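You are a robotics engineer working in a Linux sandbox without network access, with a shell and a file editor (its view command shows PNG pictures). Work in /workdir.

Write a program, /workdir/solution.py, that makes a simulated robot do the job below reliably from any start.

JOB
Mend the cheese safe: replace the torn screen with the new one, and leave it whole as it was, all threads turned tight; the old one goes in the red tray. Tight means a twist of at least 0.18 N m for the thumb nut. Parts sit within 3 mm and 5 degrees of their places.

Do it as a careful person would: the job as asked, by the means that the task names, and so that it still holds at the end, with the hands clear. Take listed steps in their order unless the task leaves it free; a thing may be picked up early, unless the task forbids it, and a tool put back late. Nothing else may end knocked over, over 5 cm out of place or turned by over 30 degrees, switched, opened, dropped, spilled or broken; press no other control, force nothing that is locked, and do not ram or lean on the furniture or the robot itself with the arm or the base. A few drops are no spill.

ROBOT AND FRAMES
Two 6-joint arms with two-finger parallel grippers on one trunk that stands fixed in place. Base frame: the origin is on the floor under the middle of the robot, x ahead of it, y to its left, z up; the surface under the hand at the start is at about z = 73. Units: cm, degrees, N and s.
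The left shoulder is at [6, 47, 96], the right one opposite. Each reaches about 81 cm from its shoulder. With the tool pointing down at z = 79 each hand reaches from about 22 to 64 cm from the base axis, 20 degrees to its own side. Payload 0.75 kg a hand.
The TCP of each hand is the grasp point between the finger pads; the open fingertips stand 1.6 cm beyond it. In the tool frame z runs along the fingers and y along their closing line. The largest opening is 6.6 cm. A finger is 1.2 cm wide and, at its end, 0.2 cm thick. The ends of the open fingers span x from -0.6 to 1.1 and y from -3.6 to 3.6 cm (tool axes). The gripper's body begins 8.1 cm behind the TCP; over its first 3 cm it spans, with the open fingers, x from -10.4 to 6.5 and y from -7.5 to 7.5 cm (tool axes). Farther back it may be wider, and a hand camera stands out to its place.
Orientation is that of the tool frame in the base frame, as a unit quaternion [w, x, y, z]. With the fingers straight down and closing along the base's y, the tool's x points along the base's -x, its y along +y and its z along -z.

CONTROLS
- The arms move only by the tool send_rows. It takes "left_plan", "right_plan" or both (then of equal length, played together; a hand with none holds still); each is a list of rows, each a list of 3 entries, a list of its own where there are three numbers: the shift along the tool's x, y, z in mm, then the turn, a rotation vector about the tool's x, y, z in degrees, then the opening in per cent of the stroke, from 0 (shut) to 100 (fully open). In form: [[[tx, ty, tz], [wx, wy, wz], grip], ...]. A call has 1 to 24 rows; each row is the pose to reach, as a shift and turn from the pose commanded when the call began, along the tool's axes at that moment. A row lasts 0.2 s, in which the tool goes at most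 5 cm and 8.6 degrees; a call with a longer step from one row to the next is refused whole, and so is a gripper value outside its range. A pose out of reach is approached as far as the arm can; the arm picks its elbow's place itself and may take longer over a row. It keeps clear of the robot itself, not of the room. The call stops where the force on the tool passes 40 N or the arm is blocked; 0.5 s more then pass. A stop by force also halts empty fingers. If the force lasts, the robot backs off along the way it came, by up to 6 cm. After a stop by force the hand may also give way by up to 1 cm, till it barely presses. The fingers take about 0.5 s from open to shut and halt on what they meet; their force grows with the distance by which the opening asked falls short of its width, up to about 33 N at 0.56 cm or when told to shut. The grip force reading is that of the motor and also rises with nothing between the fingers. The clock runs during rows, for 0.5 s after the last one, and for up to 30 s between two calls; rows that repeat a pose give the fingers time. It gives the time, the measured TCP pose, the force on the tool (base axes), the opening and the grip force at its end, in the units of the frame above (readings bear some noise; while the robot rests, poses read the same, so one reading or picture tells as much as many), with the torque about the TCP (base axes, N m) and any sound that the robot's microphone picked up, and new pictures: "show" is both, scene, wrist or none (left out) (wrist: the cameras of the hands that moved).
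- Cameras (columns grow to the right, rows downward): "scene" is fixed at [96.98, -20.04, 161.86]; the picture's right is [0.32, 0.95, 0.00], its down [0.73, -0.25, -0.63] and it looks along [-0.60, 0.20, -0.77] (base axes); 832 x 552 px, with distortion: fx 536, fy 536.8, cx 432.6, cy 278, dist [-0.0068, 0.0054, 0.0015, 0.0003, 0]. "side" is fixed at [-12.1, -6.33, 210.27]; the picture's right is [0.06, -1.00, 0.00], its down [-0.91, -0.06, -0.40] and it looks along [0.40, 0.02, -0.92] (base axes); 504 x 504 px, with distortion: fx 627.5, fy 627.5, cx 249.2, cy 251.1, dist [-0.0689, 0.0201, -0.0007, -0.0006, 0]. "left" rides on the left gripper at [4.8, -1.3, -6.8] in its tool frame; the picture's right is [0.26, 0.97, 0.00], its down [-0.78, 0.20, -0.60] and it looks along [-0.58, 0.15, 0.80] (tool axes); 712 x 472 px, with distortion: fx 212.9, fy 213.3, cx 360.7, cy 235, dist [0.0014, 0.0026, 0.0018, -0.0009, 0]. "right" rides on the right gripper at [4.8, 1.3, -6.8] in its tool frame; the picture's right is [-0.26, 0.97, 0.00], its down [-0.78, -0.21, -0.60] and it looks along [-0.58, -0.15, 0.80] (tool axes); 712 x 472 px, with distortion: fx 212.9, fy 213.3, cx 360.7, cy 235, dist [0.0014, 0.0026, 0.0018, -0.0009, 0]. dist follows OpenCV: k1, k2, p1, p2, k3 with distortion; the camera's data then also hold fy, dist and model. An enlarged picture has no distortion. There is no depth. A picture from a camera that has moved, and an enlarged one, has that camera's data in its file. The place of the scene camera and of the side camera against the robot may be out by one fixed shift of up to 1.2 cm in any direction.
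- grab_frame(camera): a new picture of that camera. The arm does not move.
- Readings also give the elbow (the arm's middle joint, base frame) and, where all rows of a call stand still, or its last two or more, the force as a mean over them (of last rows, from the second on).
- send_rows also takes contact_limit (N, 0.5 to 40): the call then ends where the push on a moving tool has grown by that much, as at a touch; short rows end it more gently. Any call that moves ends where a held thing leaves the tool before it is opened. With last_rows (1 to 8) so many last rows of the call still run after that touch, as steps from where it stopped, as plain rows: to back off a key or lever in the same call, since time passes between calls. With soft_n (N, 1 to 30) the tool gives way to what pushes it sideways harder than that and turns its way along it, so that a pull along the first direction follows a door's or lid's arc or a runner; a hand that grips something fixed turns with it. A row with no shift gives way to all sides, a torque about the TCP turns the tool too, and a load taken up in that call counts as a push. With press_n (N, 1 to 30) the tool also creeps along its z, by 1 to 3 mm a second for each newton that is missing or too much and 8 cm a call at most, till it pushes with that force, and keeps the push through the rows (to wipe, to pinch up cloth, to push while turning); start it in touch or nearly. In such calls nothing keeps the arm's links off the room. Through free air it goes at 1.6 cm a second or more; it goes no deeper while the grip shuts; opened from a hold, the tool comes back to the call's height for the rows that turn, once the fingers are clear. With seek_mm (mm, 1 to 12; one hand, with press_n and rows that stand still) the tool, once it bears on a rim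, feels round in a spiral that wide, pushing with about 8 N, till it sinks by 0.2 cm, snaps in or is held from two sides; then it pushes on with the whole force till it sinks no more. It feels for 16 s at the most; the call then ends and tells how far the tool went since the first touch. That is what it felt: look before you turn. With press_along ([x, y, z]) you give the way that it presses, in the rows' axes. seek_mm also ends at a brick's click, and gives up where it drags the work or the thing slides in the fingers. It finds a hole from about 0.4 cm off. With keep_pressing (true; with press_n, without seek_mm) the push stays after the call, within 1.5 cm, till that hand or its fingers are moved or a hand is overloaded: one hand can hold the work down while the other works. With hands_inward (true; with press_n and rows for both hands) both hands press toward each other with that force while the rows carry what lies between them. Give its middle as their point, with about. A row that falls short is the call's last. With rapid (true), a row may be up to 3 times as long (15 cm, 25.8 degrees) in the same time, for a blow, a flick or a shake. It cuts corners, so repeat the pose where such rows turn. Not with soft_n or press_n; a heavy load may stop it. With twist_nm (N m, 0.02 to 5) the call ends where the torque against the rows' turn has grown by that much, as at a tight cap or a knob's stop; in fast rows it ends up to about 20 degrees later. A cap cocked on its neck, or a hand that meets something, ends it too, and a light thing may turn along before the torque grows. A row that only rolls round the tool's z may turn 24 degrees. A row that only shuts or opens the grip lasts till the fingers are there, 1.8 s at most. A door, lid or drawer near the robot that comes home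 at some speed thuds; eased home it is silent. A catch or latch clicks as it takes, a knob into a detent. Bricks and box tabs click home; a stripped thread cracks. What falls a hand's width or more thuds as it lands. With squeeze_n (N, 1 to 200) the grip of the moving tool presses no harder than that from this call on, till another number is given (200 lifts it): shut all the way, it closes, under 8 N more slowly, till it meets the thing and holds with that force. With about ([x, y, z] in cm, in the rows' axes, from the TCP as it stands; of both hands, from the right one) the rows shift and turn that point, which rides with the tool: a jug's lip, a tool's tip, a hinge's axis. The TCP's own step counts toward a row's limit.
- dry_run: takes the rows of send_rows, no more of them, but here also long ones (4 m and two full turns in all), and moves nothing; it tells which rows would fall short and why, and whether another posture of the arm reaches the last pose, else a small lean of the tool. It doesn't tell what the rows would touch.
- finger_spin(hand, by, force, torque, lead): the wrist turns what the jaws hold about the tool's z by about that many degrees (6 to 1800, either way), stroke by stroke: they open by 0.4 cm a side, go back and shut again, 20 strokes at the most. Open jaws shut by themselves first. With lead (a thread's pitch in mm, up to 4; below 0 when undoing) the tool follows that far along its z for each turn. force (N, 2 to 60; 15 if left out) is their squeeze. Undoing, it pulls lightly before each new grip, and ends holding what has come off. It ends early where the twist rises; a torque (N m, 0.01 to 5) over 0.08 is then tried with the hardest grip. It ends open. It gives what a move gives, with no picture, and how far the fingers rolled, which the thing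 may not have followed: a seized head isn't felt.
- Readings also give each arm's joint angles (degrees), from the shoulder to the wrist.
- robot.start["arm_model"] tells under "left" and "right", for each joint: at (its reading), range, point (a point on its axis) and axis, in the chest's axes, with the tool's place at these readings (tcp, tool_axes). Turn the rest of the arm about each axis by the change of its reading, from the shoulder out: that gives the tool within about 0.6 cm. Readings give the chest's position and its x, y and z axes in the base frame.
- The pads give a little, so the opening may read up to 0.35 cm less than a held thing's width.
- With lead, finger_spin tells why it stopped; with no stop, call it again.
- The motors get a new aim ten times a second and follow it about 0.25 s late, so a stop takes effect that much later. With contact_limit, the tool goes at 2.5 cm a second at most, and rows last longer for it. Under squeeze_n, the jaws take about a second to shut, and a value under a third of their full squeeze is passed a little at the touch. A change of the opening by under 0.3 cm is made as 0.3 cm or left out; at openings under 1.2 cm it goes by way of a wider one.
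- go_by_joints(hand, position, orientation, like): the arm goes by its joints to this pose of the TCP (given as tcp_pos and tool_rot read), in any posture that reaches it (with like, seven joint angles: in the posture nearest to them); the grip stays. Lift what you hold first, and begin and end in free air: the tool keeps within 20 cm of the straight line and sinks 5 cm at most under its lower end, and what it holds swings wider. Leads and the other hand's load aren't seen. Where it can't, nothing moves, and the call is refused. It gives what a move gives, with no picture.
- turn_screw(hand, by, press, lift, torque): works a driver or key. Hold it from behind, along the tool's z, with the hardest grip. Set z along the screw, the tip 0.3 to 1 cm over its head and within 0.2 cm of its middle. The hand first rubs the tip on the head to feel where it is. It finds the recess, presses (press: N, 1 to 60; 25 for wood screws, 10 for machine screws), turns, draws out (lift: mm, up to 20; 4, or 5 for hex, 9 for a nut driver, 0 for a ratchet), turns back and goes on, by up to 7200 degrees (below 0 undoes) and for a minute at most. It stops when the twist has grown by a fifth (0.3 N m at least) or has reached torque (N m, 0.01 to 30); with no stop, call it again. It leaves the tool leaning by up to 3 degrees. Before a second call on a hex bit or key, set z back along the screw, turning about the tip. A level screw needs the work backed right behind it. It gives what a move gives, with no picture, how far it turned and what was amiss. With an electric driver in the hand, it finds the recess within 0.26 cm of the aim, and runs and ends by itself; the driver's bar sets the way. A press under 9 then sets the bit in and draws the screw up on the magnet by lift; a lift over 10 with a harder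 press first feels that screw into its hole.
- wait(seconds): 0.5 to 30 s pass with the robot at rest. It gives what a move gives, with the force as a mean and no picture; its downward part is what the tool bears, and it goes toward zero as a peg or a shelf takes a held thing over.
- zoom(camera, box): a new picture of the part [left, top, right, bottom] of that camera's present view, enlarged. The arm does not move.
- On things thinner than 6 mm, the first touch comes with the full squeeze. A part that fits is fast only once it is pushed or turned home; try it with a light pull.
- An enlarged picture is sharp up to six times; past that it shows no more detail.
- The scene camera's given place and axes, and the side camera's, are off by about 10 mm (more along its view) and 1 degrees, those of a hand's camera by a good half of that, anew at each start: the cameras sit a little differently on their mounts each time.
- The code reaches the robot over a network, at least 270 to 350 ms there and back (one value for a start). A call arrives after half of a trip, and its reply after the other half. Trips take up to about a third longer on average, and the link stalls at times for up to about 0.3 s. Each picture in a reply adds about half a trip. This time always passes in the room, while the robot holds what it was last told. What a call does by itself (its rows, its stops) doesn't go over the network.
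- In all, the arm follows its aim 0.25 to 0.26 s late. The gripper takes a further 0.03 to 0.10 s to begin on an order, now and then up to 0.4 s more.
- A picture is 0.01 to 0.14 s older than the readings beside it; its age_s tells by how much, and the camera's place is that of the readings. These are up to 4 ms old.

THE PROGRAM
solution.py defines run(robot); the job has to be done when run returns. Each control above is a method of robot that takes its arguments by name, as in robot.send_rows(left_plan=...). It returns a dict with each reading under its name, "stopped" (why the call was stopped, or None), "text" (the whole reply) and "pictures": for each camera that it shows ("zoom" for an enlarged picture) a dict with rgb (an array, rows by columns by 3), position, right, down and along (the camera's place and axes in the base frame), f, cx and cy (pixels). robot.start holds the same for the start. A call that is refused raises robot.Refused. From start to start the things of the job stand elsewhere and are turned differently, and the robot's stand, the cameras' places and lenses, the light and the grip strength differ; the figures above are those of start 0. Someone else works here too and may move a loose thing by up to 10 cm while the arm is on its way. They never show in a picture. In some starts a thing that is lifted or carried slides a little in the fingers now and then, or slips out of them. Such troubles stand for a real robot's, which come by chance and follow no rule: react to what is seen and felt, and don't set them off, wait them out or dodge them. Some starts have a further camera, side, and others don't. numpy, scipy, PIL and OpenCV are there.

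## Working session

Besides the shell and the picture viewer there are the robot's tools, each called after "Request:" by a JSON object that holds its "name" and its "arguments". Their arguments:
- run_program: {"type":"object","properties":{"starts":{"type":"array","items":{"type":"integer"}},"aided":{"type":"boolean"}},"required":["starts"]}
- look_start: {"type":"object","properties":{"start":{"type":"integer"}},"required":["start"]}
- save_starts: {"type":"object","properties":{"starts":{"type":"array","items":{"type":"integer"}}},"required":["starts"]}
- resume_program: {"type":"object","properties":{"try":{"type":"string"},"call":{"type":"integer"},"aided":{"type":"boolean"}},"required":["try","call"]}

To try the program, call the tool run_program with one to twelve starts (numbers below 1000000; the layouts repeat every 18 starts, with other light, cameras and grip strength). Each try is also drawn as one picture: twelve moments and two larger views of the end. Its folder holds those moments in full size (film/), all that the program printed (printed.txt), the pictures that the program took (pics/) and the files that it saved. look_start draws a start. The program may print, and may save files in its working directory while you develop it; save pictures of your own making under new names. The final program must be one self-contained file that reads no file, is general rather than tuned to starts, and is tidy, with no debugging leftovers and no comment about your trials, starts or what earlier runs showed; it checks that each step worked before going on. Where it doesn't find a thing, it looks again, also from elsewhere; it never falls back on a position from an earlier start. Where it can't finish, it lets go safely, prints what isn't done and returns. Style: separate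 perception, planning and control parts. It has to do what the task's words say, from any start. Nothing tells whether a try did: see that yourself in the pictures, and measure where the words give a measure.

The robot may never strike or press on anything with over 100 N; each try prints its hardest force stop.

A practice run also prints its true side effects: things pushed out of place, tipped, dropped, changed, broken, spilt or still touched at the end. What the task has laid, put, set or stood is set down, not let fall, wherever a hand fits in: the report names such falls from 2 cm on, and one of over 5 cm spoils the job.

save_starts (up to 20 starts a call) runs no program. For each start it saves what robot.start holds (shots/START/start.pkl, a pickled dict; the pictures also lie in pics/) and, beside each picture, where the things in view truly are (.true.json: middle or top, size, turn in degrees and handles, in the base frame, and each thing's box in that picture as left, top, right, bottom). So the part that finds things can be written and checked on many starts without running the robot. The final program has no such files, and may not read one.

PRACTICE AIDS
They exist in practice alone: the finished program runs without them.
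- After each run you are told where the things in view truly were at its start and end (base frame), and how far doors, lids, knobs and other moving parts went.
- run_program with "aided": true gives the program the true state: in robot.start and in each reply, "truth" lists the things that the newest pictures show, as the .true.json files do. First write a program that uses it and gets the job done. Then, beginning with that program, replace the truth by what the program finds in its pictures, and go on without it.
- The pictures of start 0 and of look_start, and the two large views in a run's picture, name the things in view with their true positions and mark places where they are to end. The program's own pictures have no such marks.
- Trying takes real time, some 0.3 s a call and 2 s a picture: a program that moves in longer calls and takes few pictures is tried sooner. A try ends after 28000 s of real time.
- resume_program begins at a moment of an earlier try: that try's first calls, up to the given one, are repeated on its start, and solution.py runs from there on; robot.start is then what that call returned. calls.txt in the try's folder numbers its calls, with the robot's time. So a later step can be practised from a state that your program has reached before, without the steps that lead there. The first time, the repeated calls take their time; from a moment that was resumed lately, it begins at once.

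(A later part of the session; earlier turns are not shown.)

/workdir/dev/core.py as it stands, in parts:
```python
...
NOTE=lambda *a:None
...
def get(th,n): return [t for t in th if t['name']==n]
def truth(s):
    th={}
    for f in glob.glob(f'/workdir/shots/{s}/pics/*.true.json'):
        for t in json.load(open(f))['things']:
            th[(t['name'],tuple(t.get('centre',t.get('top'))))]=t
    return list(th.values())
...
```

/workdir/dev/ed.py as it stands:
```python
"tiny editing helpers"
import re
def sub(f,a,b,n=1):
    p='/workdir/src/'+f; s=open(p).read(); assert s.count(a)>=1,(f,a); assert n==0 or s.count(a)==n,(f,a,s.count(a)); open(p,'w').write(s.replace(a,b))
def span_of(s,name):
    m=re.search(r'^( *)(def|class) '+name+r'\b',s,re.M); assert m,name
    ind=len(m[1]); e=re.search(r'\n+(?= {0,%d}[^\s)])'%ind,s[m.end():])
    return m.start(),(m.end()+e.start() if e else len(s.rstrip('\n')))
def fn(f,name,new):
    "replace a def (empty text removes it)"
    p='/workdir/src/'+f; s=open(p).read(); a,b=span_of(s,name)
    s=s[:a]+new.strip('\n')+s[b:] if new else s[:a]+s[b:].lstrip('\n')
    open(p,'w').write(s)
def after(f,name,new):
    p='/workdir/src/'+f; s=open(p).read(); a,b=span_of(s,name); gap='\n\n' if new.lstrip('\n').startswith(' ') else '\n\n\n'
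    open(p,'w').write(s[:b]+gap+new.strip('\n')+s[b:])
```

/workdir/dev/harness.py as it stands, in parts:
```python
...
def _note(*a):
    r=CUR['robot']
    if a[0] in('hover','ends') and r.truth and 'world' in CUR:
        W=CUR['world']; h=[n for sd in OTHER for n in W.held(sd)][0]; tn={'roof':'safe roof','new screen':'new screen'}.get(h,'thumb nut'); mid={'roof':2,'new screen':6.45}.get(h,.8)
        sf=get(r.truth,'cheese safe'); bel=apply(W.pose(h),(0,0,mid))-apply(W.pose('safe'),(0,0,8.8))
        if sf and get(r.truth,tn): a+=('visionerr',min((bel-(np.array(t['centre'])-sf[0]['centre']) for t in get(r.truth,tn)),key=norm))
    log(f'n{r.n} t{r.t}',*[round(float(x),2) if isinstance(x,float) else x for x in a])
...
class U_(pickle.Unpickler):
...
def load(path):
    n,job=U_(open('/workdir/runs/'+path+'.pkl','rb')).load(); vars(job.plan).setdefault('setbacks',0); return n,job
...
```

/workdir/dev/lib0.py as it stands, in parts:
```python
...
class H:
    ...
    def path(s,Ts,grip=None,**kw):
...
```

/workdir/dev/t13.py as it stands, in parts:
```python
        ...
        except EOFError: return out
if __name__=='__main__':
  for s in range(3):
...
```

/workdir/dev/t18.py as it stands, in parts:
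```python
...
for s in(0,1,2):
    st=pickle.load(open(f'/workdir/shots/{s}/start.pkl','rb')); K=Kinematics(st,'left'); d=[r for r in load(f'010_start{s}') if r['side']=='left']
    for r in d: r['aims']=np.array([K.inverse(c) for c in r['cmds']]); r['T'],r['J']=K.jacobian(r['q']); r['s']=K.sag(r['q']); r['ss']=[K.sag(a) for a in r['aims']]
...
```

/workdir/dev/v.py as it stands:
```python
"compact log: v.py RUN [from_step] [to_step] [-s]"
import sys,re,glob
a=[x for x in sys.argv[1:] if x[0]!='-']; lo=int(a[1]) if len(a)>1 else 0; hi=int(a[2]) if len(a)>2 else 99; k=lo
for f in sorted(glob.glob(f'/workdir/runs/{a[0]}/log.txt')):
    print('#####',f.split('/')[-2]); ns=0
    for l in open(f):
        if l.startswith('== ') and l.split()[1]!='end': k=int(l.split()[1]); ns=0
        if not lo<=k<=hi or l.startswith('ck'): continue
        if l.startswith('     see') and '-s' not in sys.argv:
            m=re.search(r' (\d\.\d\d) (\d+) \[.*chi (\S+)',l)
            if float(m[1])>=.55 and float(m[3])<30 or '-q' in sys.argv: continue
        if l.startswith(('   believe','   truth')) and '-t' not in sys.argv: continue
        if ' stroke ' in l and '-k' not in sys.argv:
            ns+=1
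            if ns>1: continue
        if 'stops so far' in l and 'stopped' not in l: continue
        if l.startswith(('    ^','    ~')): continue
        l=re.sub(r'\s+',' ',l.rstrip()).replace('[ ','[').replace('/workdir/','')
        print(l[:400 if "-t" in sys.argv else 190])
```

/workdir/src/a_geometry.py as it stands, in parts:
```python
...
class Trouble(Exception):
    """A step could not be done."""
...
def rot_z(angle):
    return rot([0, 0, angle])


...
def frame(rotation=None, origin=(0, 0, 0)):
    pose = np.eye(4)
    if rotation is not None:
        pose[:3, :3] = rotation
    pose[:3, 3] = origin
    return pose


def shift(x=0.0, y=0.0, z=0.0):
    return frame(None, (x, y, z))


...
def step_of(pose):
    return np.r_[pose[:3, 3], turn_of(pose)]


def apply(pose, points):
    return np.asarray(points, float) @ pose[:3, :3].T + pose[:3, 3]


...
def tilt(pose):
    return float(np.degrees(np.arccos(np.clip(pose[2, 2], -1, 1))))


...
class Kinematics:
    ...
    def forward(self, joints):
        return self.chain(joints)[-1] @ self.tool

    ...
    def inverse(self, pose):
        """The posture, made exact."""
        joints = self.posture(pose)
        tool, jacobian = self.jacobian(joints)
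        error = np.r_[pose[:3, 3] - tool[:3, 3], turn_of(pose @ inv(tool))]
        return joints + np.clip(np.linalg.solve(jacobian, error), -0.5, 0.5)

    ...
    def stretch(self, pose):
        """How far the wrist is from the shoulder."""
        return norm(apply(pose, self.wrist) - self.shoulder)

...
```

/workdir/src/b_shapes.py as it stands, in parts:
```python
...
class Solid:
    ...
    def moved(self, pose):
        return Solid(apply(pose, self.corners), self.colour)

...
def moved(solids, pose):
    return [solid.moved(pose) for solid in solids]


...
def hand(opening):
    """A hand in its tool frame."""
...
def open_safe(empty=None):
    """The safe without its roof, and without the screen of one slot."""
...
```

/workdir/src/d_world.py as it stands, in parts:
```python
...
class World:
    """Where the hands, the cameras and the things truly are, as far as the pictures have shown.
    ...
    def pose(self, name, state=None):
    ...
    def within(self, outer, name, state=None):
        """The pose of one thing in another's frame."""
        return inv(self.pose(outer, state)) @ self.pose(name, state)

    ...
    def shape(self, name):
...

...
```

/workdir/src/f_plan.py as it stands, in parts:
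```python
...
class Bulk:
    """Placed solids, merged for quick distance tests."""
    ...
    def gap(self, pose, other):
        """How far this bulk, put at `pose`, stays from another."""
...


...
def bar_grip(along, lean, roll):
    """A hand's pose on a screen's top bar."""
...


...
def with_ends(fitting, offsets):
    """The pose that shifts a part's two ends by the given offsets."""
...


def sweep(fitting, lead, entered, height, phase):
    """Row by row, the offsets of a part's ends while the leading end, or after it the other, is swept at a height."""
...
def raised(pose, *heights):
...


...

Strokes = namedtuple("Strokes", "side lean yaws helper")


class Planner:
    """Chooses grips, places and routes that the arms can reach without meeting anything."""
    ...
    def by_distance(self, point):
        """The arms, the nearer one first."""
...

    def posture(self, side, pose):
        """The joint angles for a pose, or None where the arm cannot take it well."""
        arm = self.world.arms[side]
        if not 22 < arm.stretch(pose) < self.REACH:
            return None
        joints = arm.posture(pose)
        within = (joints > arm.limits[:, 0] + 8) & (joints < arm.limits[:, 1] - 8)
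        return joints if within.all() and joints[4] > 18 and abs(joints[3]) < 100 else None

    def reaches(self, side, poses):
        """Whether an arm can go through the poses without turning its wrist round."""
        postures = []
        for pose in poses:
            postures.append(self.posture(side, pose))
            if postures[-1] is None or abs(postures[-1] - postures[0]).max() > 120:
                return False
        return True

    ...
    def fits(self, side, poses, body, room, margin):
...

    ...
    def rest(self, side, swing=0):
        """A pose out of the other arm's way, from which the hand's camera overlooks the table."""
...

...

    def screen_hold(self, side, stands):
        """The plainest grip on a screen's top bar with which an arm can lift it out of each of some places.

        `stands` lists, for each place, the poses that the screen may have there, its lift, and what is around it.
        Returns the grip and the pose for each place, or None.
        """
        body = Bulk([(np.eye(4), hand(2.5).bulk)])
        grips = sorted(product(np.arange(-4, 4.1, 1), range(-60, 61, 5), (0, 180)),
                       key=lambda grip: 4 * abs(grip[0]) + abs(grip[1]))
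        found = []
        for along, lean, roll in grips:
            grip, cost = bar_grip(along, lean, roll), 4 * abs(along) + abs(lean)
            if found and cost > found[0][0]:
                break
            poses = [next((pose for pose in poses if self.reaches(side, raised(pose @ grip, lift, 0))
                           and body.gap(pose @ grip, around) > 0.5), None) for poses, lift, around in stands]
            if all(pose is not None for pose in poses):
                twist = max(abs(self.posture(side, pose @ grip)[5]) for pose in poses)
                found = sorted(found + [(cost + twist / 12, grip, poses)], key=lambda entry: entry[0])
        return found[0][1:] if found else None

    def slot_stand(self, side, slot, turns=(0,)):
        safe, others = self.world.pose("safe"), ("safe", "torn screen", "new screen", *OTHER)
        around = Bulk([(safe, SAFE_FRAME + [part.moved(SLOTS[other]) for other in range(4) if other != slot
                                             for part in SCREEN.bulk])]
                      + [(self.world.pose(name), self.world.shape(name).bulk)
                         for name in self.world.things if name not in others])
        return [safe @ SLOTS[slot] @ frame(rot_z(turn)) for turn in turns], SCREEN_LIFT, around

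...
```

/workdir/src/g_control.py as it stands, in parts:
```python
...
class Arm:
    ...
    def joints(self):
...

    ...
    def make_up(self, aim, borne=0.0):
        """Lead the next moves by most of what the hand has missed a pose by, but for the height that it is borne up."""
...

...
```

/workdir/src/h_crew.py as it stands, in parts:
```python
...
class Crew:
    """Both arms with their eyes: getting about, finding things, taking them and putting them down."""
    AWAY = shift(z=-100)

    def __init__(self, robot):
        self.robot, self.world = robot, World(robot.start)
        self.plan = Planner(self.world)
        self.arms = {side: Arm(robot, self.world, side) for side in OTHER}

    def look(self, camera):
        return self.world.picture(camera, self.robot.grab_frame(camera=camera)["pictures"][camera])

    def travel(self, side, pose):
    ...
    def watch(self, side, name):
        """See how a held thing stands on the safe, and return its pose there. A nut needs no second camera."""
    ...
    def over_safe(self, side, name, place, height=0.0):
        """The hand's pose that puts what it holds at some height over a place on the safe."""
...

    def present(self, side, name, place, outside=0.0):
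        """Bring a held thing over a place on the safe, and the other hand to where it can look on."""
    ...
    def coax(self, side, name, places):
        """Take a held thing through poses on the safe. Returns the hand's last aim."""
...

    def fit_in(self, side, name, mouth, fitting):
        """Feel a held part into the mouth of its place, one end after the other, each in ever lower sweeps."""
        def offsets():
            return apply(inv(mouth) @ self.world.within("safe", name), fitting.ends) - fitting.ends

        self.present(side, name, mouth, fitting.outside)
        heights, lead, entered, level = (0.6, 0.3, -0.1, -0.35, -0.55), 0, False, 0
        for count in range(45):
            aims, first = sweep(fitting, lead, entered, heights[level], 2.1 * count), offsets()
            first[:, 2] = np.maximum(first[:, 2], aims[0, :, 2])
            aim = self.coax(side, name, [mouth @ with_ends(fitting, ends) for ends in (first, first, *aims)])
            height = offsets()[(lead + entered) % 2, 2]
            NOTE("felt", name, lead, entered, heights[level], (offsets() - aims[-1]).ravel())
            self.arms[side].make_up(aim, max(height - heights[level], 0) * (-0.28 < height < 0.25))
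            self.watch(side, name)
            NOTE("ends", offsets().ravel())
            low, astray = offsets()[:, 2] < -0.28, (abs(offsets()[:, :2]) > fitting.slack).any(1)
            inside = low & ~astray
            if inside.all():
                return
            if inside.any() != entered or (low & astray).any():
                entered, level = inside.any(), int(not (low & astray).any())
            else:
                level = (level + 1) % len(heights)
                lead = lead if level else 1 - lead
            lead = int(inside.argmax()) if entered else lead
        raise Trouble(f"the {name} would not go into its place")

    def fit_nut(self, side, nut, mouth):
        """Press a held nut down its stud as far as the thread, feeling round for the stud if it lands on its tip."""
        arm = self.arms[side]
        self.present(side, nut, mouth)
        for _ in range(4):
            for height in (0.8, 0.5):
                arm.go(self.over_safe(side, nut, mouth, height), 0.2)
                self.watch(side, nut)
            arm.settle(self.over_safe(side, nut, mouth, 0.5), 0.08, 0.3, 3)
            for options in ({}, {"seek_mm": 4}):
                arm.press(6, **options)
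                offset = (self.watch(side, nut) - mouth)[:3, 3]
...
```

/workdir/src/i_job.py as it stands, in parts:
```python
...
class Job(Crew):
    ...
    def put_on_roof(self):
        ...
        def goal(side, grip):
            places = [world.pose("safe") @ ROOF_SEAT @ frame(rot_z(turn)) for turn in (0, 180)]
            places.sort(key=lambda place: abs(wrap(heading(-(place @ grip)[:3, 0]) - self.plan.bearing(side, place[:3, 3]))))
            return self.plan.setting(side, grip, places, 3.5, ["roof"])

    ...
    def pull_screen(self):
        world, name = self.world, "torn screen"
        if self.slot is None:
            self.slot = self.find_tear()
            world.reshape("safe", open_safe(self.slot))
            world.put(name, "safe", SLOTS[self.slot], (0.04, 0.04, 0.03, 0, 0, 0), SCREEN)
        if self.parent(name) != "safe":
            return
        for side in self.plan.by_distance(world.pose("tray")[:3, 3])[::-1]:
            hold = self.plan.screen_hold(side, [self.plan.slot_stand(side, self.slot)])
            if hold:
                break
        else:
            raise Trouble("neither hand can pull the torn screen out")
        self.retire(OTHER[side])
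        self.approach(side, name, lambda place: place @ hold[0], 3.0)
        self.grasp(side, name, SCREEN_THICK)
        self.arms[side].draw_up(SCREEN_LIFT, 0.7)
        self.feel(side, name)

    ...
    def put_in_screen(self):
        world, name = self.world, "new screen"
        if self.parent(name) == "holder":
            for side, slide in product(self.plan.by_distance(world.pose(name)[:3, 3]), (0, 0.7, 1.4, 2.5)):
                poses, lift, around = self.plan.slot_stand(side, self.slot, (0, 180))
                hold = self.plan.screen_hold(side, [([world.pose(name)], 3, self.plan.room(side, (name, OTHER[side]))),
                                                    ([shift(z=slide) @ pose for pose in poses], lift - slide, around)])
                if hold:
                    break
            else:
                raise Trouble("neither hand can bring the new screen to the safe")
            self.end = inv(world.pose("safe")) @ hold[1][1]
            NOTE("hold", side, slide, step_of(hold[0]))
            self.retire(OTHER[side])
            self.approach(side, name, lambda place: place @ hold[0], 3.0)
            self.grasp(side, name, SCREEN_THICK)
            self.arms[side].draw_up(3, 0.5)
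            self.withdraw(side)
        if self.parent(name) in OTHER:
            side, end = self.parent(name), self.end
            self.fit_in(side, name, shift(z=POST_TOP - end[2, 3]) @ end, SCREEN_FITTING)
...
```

```bash
cd /workdir; python3 dev/v.py "027_*" -q | grep -v " stroke \|grasp" | cut -c1-150
```

```text
##### 027_start7
021_start10/ck_9 36.08491928770244
023_start7/ck_7 0.36180105030251786
resume ('023_start7/ck_7', '7', np.float64(0.36180105030251786))
== 7 put in the new screen n326 t732.0 real 0
n326 t732.0 hold left 0 [0. 0.03 12.52 124.72 124.72 -5.45]
n353 t777.7 felt new screen 0 False 0.6 [-0.29 0.73 -1.38 -0.29 0.67 -1.16]
n355 t777.7 ends [-0.12 0.58 -0.62 -0.27 0.55 0.18] visionerr [0.02 -0.25 0.02]
n356 t784.9 felt new screen 0 False 0.6 [-0.07 1.38 -0.66 -0.02 1.33 -0.65]
n358 t784.9 ends [0.55 0.17 0.27 -0.1 0.15 0.42] visionerr [-0.09 -0. 0.1 ]
n359 t793.1 felt new screen 0 False 0.3 [-0.15 1.76 -0.52 -0.03 1.72 -0.54]
n361 t793.1 ends [-0.16 -0.02 1.18 -0.05 -0.11 -0.33] visionerr [-0.09 -0.01 0.14]
n362 t800.4 felt new screen 1 True 0.3 [-0.12 1.16 -0.49 -0.06 1.14 -0.36]
n364 t800.4 ends [-0.13 -0.18 1.04 -0.04 -0.48 -1.8 ] visionerr [-0.03 -0.04 0.13]
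n365 t807.6 felt new screen 1 True -0.1 [-0.41 2.91 -1.85 -0.31 2.87 -2.26]
n367 t807.6 ends [0.47 -1.33 1.61 0.08 -2.61 -4.14] visionerr [-0.03 -0.17 0.18]
n369 t813.9 felt new screen 1 False 0.6 [0.33 -0.14 -0.44 -0.15 -1.21 -4.62]
n371 t813.9 ends [0.84 -1.32 1.93 -0.03 -2.74 -4.07] visionerr [-0.15 -0.15 0.13]
n372 t816.5 felt new screen 1 False 0.6 [0.57 -0.89 -0.49 -0.35 -2.19 -5.14]
n374 t816.5 ends [0.46 -1.66 1.53 -0.57 -3.1 -4.5 ] visionerr [-0.21 -0.38 0.4 ]
n375 t820.1 felt new screen 1 False 0.6 [0.54 -1.62 -0.32 -0.71 -3.09 -5.26]
n377 t820.1 ends [1. -1.25 1.38 -0.19 -2.82 -4.86] visionerr [0.27 0.2 -0. ]
n378 t824.2 felt new screen 1 False 0.6 [0.79 -0.85 -0.71 -0.68 -2.37 -5.7 ]
n380 t824.2 ends [0.95 -1.73 1.28 -0.55 -3.55 -5.37] visionerr [0.22 -0.02 -0.31]
n381 t828.4 felt new screen 1 False 0.6 [0.67 -1.37 -0.85 -1.1 -3.14 -6.24]
n383 t828.4 ends [0.33 -1.71 1.39 -1.43 -3.58 -5.29] visionerr [-0.04 -0.13 0.08]
n384 t832.6 felt new screen 1 False 0.6 [0.37 -1.67 -0.92 -1.66 -3.57 -6.45]
n386 t832.6 ends [0.38 -1.9 1.21 -1.68 -4.02 -5.81] visionerr [-0.1 -0. 0.03]
n388 t838.0 felt new screen 1 False 0.6 [0.2 -1.09 -1.52 -2.5 -3.1 -7.03]
n390 t838.0 ends [0.42 -1.78 1.3 -2.19 -4.39 -6.31] visionerr [-0.01 -0.06 0.05]
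n392 t844.0 felt new screen 1 False 0.6 [0.43 -1.7 -0.6 -2.54 -4.39 -7.1 ]
n394 t844.0 ends [0.56 -1.94 1.48 -2.4 -4.9 -6.49] visionerr [-0.02 -0.07 0.03]
n396 t850.0 felt new screen 1 False 0.6 [0.44 -1.35 -0.85 -3.28 -4.35 -7.45]
n398 t850.0 ends [0.68 -1.58 1.36 -3.04 -4.89 -6.75] visionerr [-0.04 -0. 0.08]
n400 t856.0 felt new screen 1 False 0.6 [0.28 -1.7 -1.38 -6.79 -6.27 -7.64]
n402 t856.0 ends [1.06 -1.55 1.61 -4.66 -6.2 -6.94] visionerr [-0.01 -0.11 0.19]
n404 t863.4 felt new screen 1 False 0.6 [-0.7 -1.24 -0.65 -7.14 -5.87 -7.54]
n406 t863.4 ends [-0.2 -1.68 2.48 -6.26 -7.07 -6.56] visionerr [-0.03 -0.06 0.08]
n408 t868.0 felt new screen 1 False 0.6 [-1.63 -2.36 -0.7 -11.78 -9.55 -6.08]
n410 t868.0 ends [-1.51 -2.42 2.11 -11.31 -10.03 -5.26] visionerr [0.01 -0.12 0.64]
n412 t873.6 felt new screen 1 False 0.6 [-1.74 -3.32 -0.04 -13.72 -12.79 -4.03]
n414 t873.6 ends [-1.46 -3.46 2.43 -13.29 -13. -3.05] visionerr [0.36 0.01 0.77]
n416 t880.1 felt new screen 1 False 0.6 [-1.83 -3.76 1.29 -14.19 -13.93 -2.31]
n418 t880.1 ends [-1.69 -3.89 2.82 -14.06 -14.08 -1.86] visionerr [0.39 0.04 0.61]
n420 t890.1 felt new screen 1 False 0.6 [-1.89 -3.4 1.08 -14.23 -13.52 -2.55]
n422 t890.1 ends [-1.64 -3.66 2.72 -13.97 -13.87 -2.09] visionerr [0.44 0.11 0.58]
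n424 t900.1 felt new screen 1 False 0.6 [-1.8 -3.07 0.18 -14.16 -13.1 -3.3 ]
n426 t900.1 ends [-1.49 -3.4 2.68 -13.83 -13.64 -2.14] visionerr [0.46 0.04 0.47]
n428 t910.3 felt new screen 1 False 0.6 [-1.56 -3.31 1.44 -13.89 -13.49 -2.26]
n430 t910.3 ends [-1.66 -3.59 3.01 -14.03 -13.74 -1.64] visionerr [0.44 -0.16 0.46]
n432 t920.4 felt new screen 1 False 0.6 [-1.64 -3.09 -0.11 -14. -13.13 -3.6 ]
n434 t920.4 ends [-1.92 -2.94 0.99 -14.35 -12.98 -3.39] visionerr [-0. -0.08 0. ]
n436 t932.6 felt new screen 1 False 0.6 [-1.88 -2.47 0.37 -14.21 -12.66 -3.31]
n438 t932.6 ends [-0.74 -2.46 4.73 -12.44 -13.45 -1.83] visionerr [0.45 0.24 1.2 ]
n440 t941.8 felt new screen 1 False 0.6 [-0.73 -3.81 2.26 -13.84 -16.26 -0.37]
n442 t941.8 ends [-0.42 -3.87 4.36 -13.41 -16.47 0.21] visionerr [0.65 0.4 1.22]
n444 t952.5 felt new screen 1 False 0.3 [-1.08 -3.5 1.64 -14.21 -15.9 -0.88]
n446 t952.5 ends [-0.83 -3.73 3.47 -13.91 -16.37 -0.4 ] visionerr [0.57 0.32 1.36]
n448 t962.9 felt new screen 1 False 0.6 [-1.25 -3.16 1.76 -14.37 -15.59 -0.84]
n450 t962.9 ends [-0.96 -3. 3.32 -14.06 -15.62 -0.49] visionerr [0.52 0.52 0.65]
n452 t970.5 felt new screen 1 False 0.6 [-0.71 -3.37 4.75 -13.76 -16.19 1.86]
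n454 t970.5 ends [-0.33 -3.21 5.96 -13.27 -16.24 1.59] visionerr [0.5 0.46 0.7 ]
n456 t979.1 felt new screen 1 False 0.3 [-0.3 -3.74 3.76 -13.6 -17.57 1.67]
n458 t979.1 ends [0.01 -3.74 5.34 -13.2 -17.82 1.82] visionerr [0.47 0.45 0.6 ]
n460 t989.1 felt new screen 1 False -0.1 [-0.24 -3.18 3.25 -13.54 -17.09 1.14]
n462 t989.1 ends [0. -3.42 4.75 -13.25 -17.47 1.39] visionerr [0.49 0.58 0.5 ]
n464 t996.7 felt new screen 1 False -0.35 [0.09 -3.54 7.56 -13.13 -17.8 5.18]
n466 t996.7 ends [0.25 -3.74 8.52 -12.93 -18.15 4.93] visionerr [0.6 0.42 0.57]
n468 t1005.9 felt new screen 1 False -0.55 [0.15 -3.38 3.99 -13.18 -17.99 2.19]
n470 t1005.9 ends [0.19 -3.45 4.32 -13.15 -17.97 1.41] visionerr [0.46 0.61 0.48]
 !! call 471 send_rows {'stopped': 'stopped in row 16 (left hand): the force on the tool passed its limit at 40 N (the readings are from after the sto
n471 t1011.4 SETBACK Stopped('the left arm stopped in row 16 (left hand): the force on the tool passed its limit at 40 N (the readings are from after 
 !! call 485 send_rows {'stopped': 'stopped in row 5 (left hand): the arm was blocked; the commanded pose is now the measured one'}
n485 t1029.2 SETBACK Stopped('the left arm stopped in row 5 (left hand): the arm was blocked; the commanded pose is now the measured one')
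n501 t1055.6 SETBACK Moved('the safe is not where it was')
n505 t1067.8 SETBACK Stopped('the left hand has lost what it held')
n522 t1103.1 found safe [36.02 6.16 72.92 0. 0. -18.33]
n540 t1125.8 SETBACK Trouble('the new screen was not found')
Traceback (most recent call last):
 File "dev/harness.py", line 105, in play
 try: job.attempt(step,*args) if hasattr(job,'attempt') else step(*args)
 ~~~~~~~~~~~^^^^^^^^^^^^
 File "src/i_job.py", line 36, in attempt
 self.find_again(name)
 File "src/i_job.py", line 90, in find_again
 self.find(name, shape, (2, 2, 0.6, 6, 6, 5 * (shape is not NUT)), area)
 File "src/h_crew.py", line 78, in find
 raise Trouble(f"the {name} was not found")
core.Trouble: the new screen was not found
```

```bash
cd /workdir; cat > dev/t28.py <<'E'
import sys,os; sys.path.insert(0,'/workdir/dev'); os.chdir('/tmp')
from harness import *
run,lo,hi,side=sys.argv[1],int(sys.argv[2]),int(sys.argv[3]),sys.argv[4]
f=open(f'/workdir/runs/{run}/ops.pkl','rb'); W=U_(f).load(); K=W.arms[side]
print('full',norm(K.points[2]-K.shoulder)+norm(K.points[4]-K.points[2]),K.limits.tolist(),K.home,'offsets',W.offsets(side))
while True:
    try: name,a,k,op,n,th=U_(f).load()
    except EOFError: break
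    if name=='moved_to' and lo<=n<=hi and a[0]==side: print(n,a[1],'read stretch %.1f'%K.stretch(K.forward(a[1])),'true %.1f'%K.stretch(K.forward(a[1]+W.offsets(side))),'sag',K.sag(a[1]))
E
python3 dev/t28.py 027_start7 340 366 left
```

```text
full 60.581962837695755 [[-175.0, 175.0], [-104.0, 70.0], [2.0, 178.0], [-175.0, 175.0], [-105.0, 126.0], [-175.0, 175.0]] [51.33 13.81 76.72  0.04 90.77 51.1 ] offsets [ 0.37  0.03  0.33 -2.3   0.5  -2.16]
340 [58.83 35.38 41.73  1.71 97.83 -6.1 ] read stretch 58.5 true 58.4 sag [ 0.    1.23  0.6  -0.02  0.09  0.01]
347 [57.91 39.27 38.25  3.2  96.46 -6.7 ] read stretch 58.9 true 58.9 sag [ 0.    1.27  0.6  -0.03  0.09  0.03]
350 [55.86 41.68 33.97  3.39 98.68 -8.7 ] read stretch 59.4 true 59.4 sag [ 0.    1.28  0.6  -0.03  0.09  0.03]
353 [ 56.47  54.61  11.87   2.29 113.14  -8.3 ] read stretch 60.6 true 60.6 sag [ 0.    1.31  0.55 -0.02  0.06  0.03]
356 [ 56.28  51.7   16.26   1.99 112.94  -9.4 ] read stretch 60.5 true 60.5 sag [ 0.    1.3   0.55 -0.02  0.05  0.03]
359 [ 57.2   52.04  16.39  -0.   116.25 -12.6 ] read stretch 60.5 true 60.5 sag [ 0.    1.29  0.55 -0.02  0.03  0.01]
362 [ 56.95  54.45  13.96  -0.32 119.67 -13.  ] read stretch 60.6 true 60.6 sag [ 0.    1.29  0.54 -0.01  0.01  0.02]
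365 [ 57.86  56.09  15.99  -3.31 123.99 -13.4 ] read stretch 60.5 true 60.5 sag [ 0.    1.29  0.53  0.   -0.03  0.01]
```

```bash
cd /workdir; cat > /tmp/e3.py <<'E'
import sys; sys.path.insert(0,'/workdir/dev')
from ed import *
sub('f_plan.py','''    def posture(self, side, pose):
        """The joint angles for a pose, or None where the arm cannot take it well."""''','''    def posture(self, side, pose, spare=0.0):
        """The joint angles for a pose, or None where the arm cannot take it well, with some reach to spare."""''')
sub('f_plan.py','< self.REACH:\n','< self.REACH - spare:\n')
sub('f_plan.py','def reaches(self, side, poses):','def reaches(self, side, poses, spare=0.0):')
sub('f_plan.py','postures.append(self.posture(side, pose))','postures.append(self.posture(side, pose, spare))')
fn('f_plan.py','setting','''
    def setting(self, side, grip, places, lift, without=(), spare=0.0):
        """The first of some places at which a hand can put down what it holds by `grip`."""
        body, room = Bulk([(np.eye(4), hand(4.5).bulk)]), self.room(side, (*without, OTHER[side]))
        return next((place for place in places if self.reaches(side, raised(place @ grip, lift), spare)
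                     and self.fits(side, raised(place @ grip, 0, lift), body, room, 0.25)), None)
''')
sub('i_job.py','places, 3.5, ["roof"])','places, 3.5, ["roof"], spare=1.5)')
fn('f_plan.py','screen_hold','''
    def screen_hold(self, side, stands):
        """The plainest grip on a screen's top bar with which an arm can lift it out of each of some stands.

        Returns the grip and the screen's pose in each stand, or None.
        """
        body, found = Bulk([(np.eye(4), hand(2.5).bulk)]), []
        grips = product(np.arange(-4, 4.1, 1), range(-60, 61, 5), (0, 180))
        for cost, *way in sorted((4 * abs(along) + abs(lean), along, lean, roll) for along, lean, roll in grips):
            if found and cost > found[0][0]:
                break
            grip = bar_grip(*way)
            poses = [self.pose_in(side, stand, grip, body) for stand in stands]
            if all(pose is not None for pose in poses):
                twist = max(abs(self.posture(side, pose @ grip)[5]) for pose in poses)
                found = sorted(found + [(cost + twist / 12, grip, poses)], key=lambda entry: entry[0])
        return found[0][1:] if found else None

    def pose_in(self, side, stand, grip, body):
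        """The first of a stand's poses that an arm manages with a screen in some grip."""
        return next((pose for pose in stand.poses if self.reaches(side, raised(pose @ grip, stand.lift, 0), stand.spare)
                     and body.gap(pose @ grip, stand.around) > 0.5), None)
''')
fn('f_plan.py','slot_stand','''
    def slot_stand(self, slot, turns=(0,), short=0.0, spare=0.0):
        """One of the safe's slots as a stand, in which the screen is held `short` of its seat."""
        safe, others = self.world.pose("safe"), ("safe", "torn screen", "new screen", *OTHER)
        screens = [part for other in range(4) if other != slot for part in moved(SCREEN.bulk, SLOTS[other])]
        around = Bulk([(safe, SAFE_FRAME + screens)] + [(self.world.pose(name), self.world.shape(name).bulk)
                                                        for name in self.world.things if name not in others])
        poses = [safe @ SLOTS[slot] @ frame(rot_z(turn), (0, 0, short)) for turn in turns]
        return Stand(poses, SCREEN_LIFT - short, around, spare)

    def entry_stands(self, slot):
        """Ways of putting a screen into a slot, the easiest first."""
        for short, spare in ((0, 2.7), (0, 1.5), (0.7, 2.7), (0, 0.5), (0.7, 0.5), (1.4, 1.5), (1.4, 0), (2.5, 0)):
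            yield self.slot_stand(slot, (0, 180), short, spare)
''')
sub('f_plan.py','''Strokes = namedtuple("Strokes", "side lean yaws helper")
''','''Strokes = namedtuple("Strokes", "side lean yaws helper")
# Where a screen stands: the poses that it may have, its lift, what is around it, and the reach that is to be spared.
Stand = namedtuple("Stand", "poses lift around spare")
''')
sub('i_job.py','[self.plan.slot_stand(side, self.slot)]','[self.plan.slot_stand(self.slot)]')
sub('i_job.py','''            for side, slide in product(self.plan.by_distance(world.pose(name)[:3, 3]), (0, 0.7, 1.4, 2.5)):
                poses, lift, around = self.plan.slot_stand(side, self.slot, (0, 180))
                hold = self.plan.screen_hold(side, [([world.pose(name)], 3, self.plan.room(side, (name, OTHER[side]))),
                                                    ([shift(z=slide) @ pose for pose in poses], lift - slide, around)])
''','''            for slot, side in product(self.plan.entry_stands(self.slot), self.plan.by_distance(world.pose(name)[:3, 3])):
                holder = Stand([world.pose(name)], 3, self.plan.room(side, (name, OTHER[side])), 0)
                hold = self.plan.screen_hold(side, [holder, slot])
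''')
sub('i_job.py','NOTE("hold", side, slide, step_of(hold[0]))','NOTE("hold", side, slot.lift, slot.spare, step_of(hold[0]))')
fn('h_crew.py','fit_in','''
    def fit_in(self, side, name, mouth, fitting):
        """Feel a held part into the mouth of its place, one end after the other, each in ever lower sweeps."""
        def offsets():
            return apply(inv(mouth) @ self.world.within("safe", name), fitting.ends) - fitting.ends

        def within_reach(end):
            tilted = mouth @ with_ends(fitting, sweep(fitting, end, False, 0.6, 0)[-1])
            return self.plan.reaches(side, [self.over_safe(side, name, tilted)], spare=-0.4)

        self.present(side, name, mouth, fitting.outside)
        heights, lead, entered, level = (0.6, 0.3, -0.1, -0.35, -0.55), self.plan.setbacks % 2, False, 0
        stood = self.world.pose("safe")
        for count in range(35):
            lead = next((end for end in (lead, 1 - lead) if entered or within_reach(end)), None)
            if lead is None:
                raise Trouble(f"the {name} lies too far askew in the hand")
            aims, first = sweep(fitting, lead, entered, heights[level], 2.1 * count), offsets()
            first[:, 2] = np.maximum(first[:, 2], aims[0, :, 2])
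            aim = self.coax(side, name, [mouth @ with_ends(fitting, ends) for ends in (first, first, *aims)])
            height = offsets()[(lead + entered) % 2, 2]
            NOTE("felt", name, lead, entered, heights[level], (offsets() - aims[-1]).ravel())
            self.arms[side].make_up(aim, max(height - heights[level], 0) * (-0.28 < height < 0.25))
            self.watch(side, name)
            NOTE("ends", offsets().ravel())
            low, astray = offsets()[:, 2] < -0.28, (abs(offsets()[:, :2]) > fitting.slack).any(1)
            inside = low & ~astray
            if inside.all():
                return
            if abs(offsets()).max() > 2.6 or norm(step_of(inv(stood) @ self.world.pose("safe")) / TOO_FAR) > 1:
                break
            if inside.any() != entered or (low & astray).any():
                entered, level = inside.any(), int(not (low & astray).any())
            else:
                level = (level + 1) % len(heights)
                lead = lead if level else 1 - lead
            lead = int(inside.argmax()) if entered else lead
        raise Trouble(f"the {name} would not go into its place")
''')
sub('h_crew.py','/ TOO_FAR)','/ self.DRAGGED)')
sub('h_crew.py','''    AWAY = shift(z=-100)
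''','''    AWAY = shift(z=-100)
    DRAGGED = (1.3, 1.3, 1.3, 8, 8, 8)
''')
E
python3 /tmp/e3.py; cat > dev/t19.py <<'E'
"offline planner test with true poses"
import sys,os; sys.path.insert(0,'/workdir/dev'); os.chdir('/tmp')
from harness import *
def world_of(s):
    st=pickle.load(open(f'/workdir/shots/{s}/start.pkl','rb')); W=World(st); th=truth(s); pl=Planner(W)
    for sd in OTHER: W.joints[sd]=W.arms[sd].inverse(pl.rest(sd))
    T=lambda t,d=0: frame(rot_z(t['yaw']+d),(*t['centre'][:2],0))
    W.put('safe','table',T(get(th,'cheese safe')[0],90),np.zeros(6),open_safe(0))
    W.put('holder','table',T(get(th,'new screen')[0],90),np.zeros(6),HOLDER); W.put('new screen','holder',HOLDER_SLOT,np.zeros(6),SCREEN)
    W.put('tray','table',T(get(th,'red tray')[0]),np.zeros(6),TRAY)
    return W,pl
if __name__=='__main__':
  for s in map(int,sys.argv[1:]):
    W,plan=world_of(s); name='new screen'; t=time.time()
    for slot, side in product(plan.entry_stands(0), plan.by_distance(W.pose(name)[:3, 3])):
        hold = plan.screen_hold(side, [Stand([W.pose(name)], 3, plan.room(side, (name, OTHER[side])), 0), slot])
        if hold: break
    print(s,side,slot.lift,slot.spare,hold and (hold[0][1,3].round(1),round(180-tilt(hold[0])),plan.posture(side,shift(z=13)@hold[1][1]@hold[0]).round()),round(time.time()-t))
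E
(python3 dev/t19.py 0 1 2 3 4 5 6 7 8 & python3 dev/t19.py 9 10 11 12 13 14 15 16 17; wait) | sed 's/np.float64//'
```

```text
0 left 14.0 2.7 ((0.2), 25, array([ 41.,  10.,  91.,  19.,  62., 130.])) 0
9 left 14.0 2.7 ((1.1), 15, array([ 67.,  30.,  59.,   3.,  77., -14.])) 0Traceback (most recent call last):
  File "/workdir/dev/t19.py", line 14, in <module>
    W,plan=world_of(s); name='new screen'; t=time.time()
           ~~~~~~~~^^^
  File "/workdir/dev/t19.py", line 10, in world_of
    W.put('tray','table',T(get(th,'red tray')[0]),np.zeros(6),TRAY)
                           ~~~~~~~~~~~~~~~~~~^^^
IndexError: list index out of range
Traceback (most recent call last):
  File "/workdir/dev/t19.py", line 14, in <module>
    W,plan=world_of(s); name='new screen'; t=time.time()
           ~~~~~~~~^^^
  File "/workdir/dev/t19.py", line 10, in world_of
    W.put('tray','table',T(get(th,'red tray')[0]),np.zeros(6),TRAY)
                           ~~~~~~~~~~~~~~~~~~^^^
IndexError: list index out of range
```

```bash
cd /workdir; sed -i "s/T(get(th,'red tray')\[0\])/T((get(th,'red tray')+get(th,'scrap tray'))[0])/; s/\*t\['centre'\]\[:2\]/*t.get('centre',t.get('top'))[:2]/" dev/t19.py; (python3 dev/t19.py 0 1 2 3 4 5 6 7 8 > /tmp/a & python3 dev/t19.py 9 10 11 12 13 14 15 16 17 > /tmp/b; wait); cat /tmp/a /tmp/b | sed 's/np.float64//'
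```

```text
0 left 14.0 2.7 ((0.2), 25, array([ 41.,  10.,  91.,  19.,  62., 130.])) 0
1 left 14.0 2.7 ((1.0), 5, array([ 48.,  31.,  56.,   3.,  90., -39.])) 0
2 left 14.0 2.7 ((1.1), 20, array([ 53.,  31.,  57.,  13.,  76., -41.])) 0
3 left 14.0 2.7 ((-1.1), 20, array([ 47.,  32.,  56.,  18.,  83., -63.])) 0
4 left 14.0 2.7 ((0.1), 10, array([ 52.,  17.,  78.,   7.,  78., -45.])) 0
5 left 14.0 2.7 ((0.2), 35, array([ 37.,  19.,  82.,  35.,  69., 101.])) 0
6 left 14.0 2.7 ((-0.0), 0, array([ 57.,  29.,  59.,  -0.,  92., -24.])) 0
7 left 14.0 2.7 ((1.1), 10, array([ 56.,  31.,  55.,   2.,  84., -13.])) 0
8 left 14.0 2.7 ((1.1), 10, array([ 54.,  30.,  57.,   9.,  88., -61.])) 0
9 left 14.0 2.7 ((1.1), 15, array([ 67.,  30.,  59.,   3.,  77., -14.])) 0
10 left 14.0 2.7 ((-0.0), 0, array([ 51.,  22.,  69.,  -0.,  88., -74.])) 0
11 left 14.0 2.7 ((-0.0), 0, array([ 55.,  28.,  60.,  -0.,  92., -59.])) 0
12 left 14.0 2.7 ((-0.0), 0, array([61., 22., 70.,  0., 88., 21.])) 0
13 left 14.0 2.7 ((1.1), 10, array([ 56.,  30.,  58.,   4.,  83., -21.])) 0
14 left 14.0 2.7 ((0.1), 10, array([58., 30., 58., -4., 83., 22.])) 0
15 left 14.0 2.7 ((0.1), 15, array([ 49.,  31.,  57.,  14.,  87., -68.])) 0
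16 left 14.0 2.7 ((-0.0), 0, array([53., 30., 56.,  0., 94., -3.])) 0
17 left 13.3 2.7 ((2.3), 45, array([ 49.,   8., 100.,  38.,  38., -56.])) 1
```

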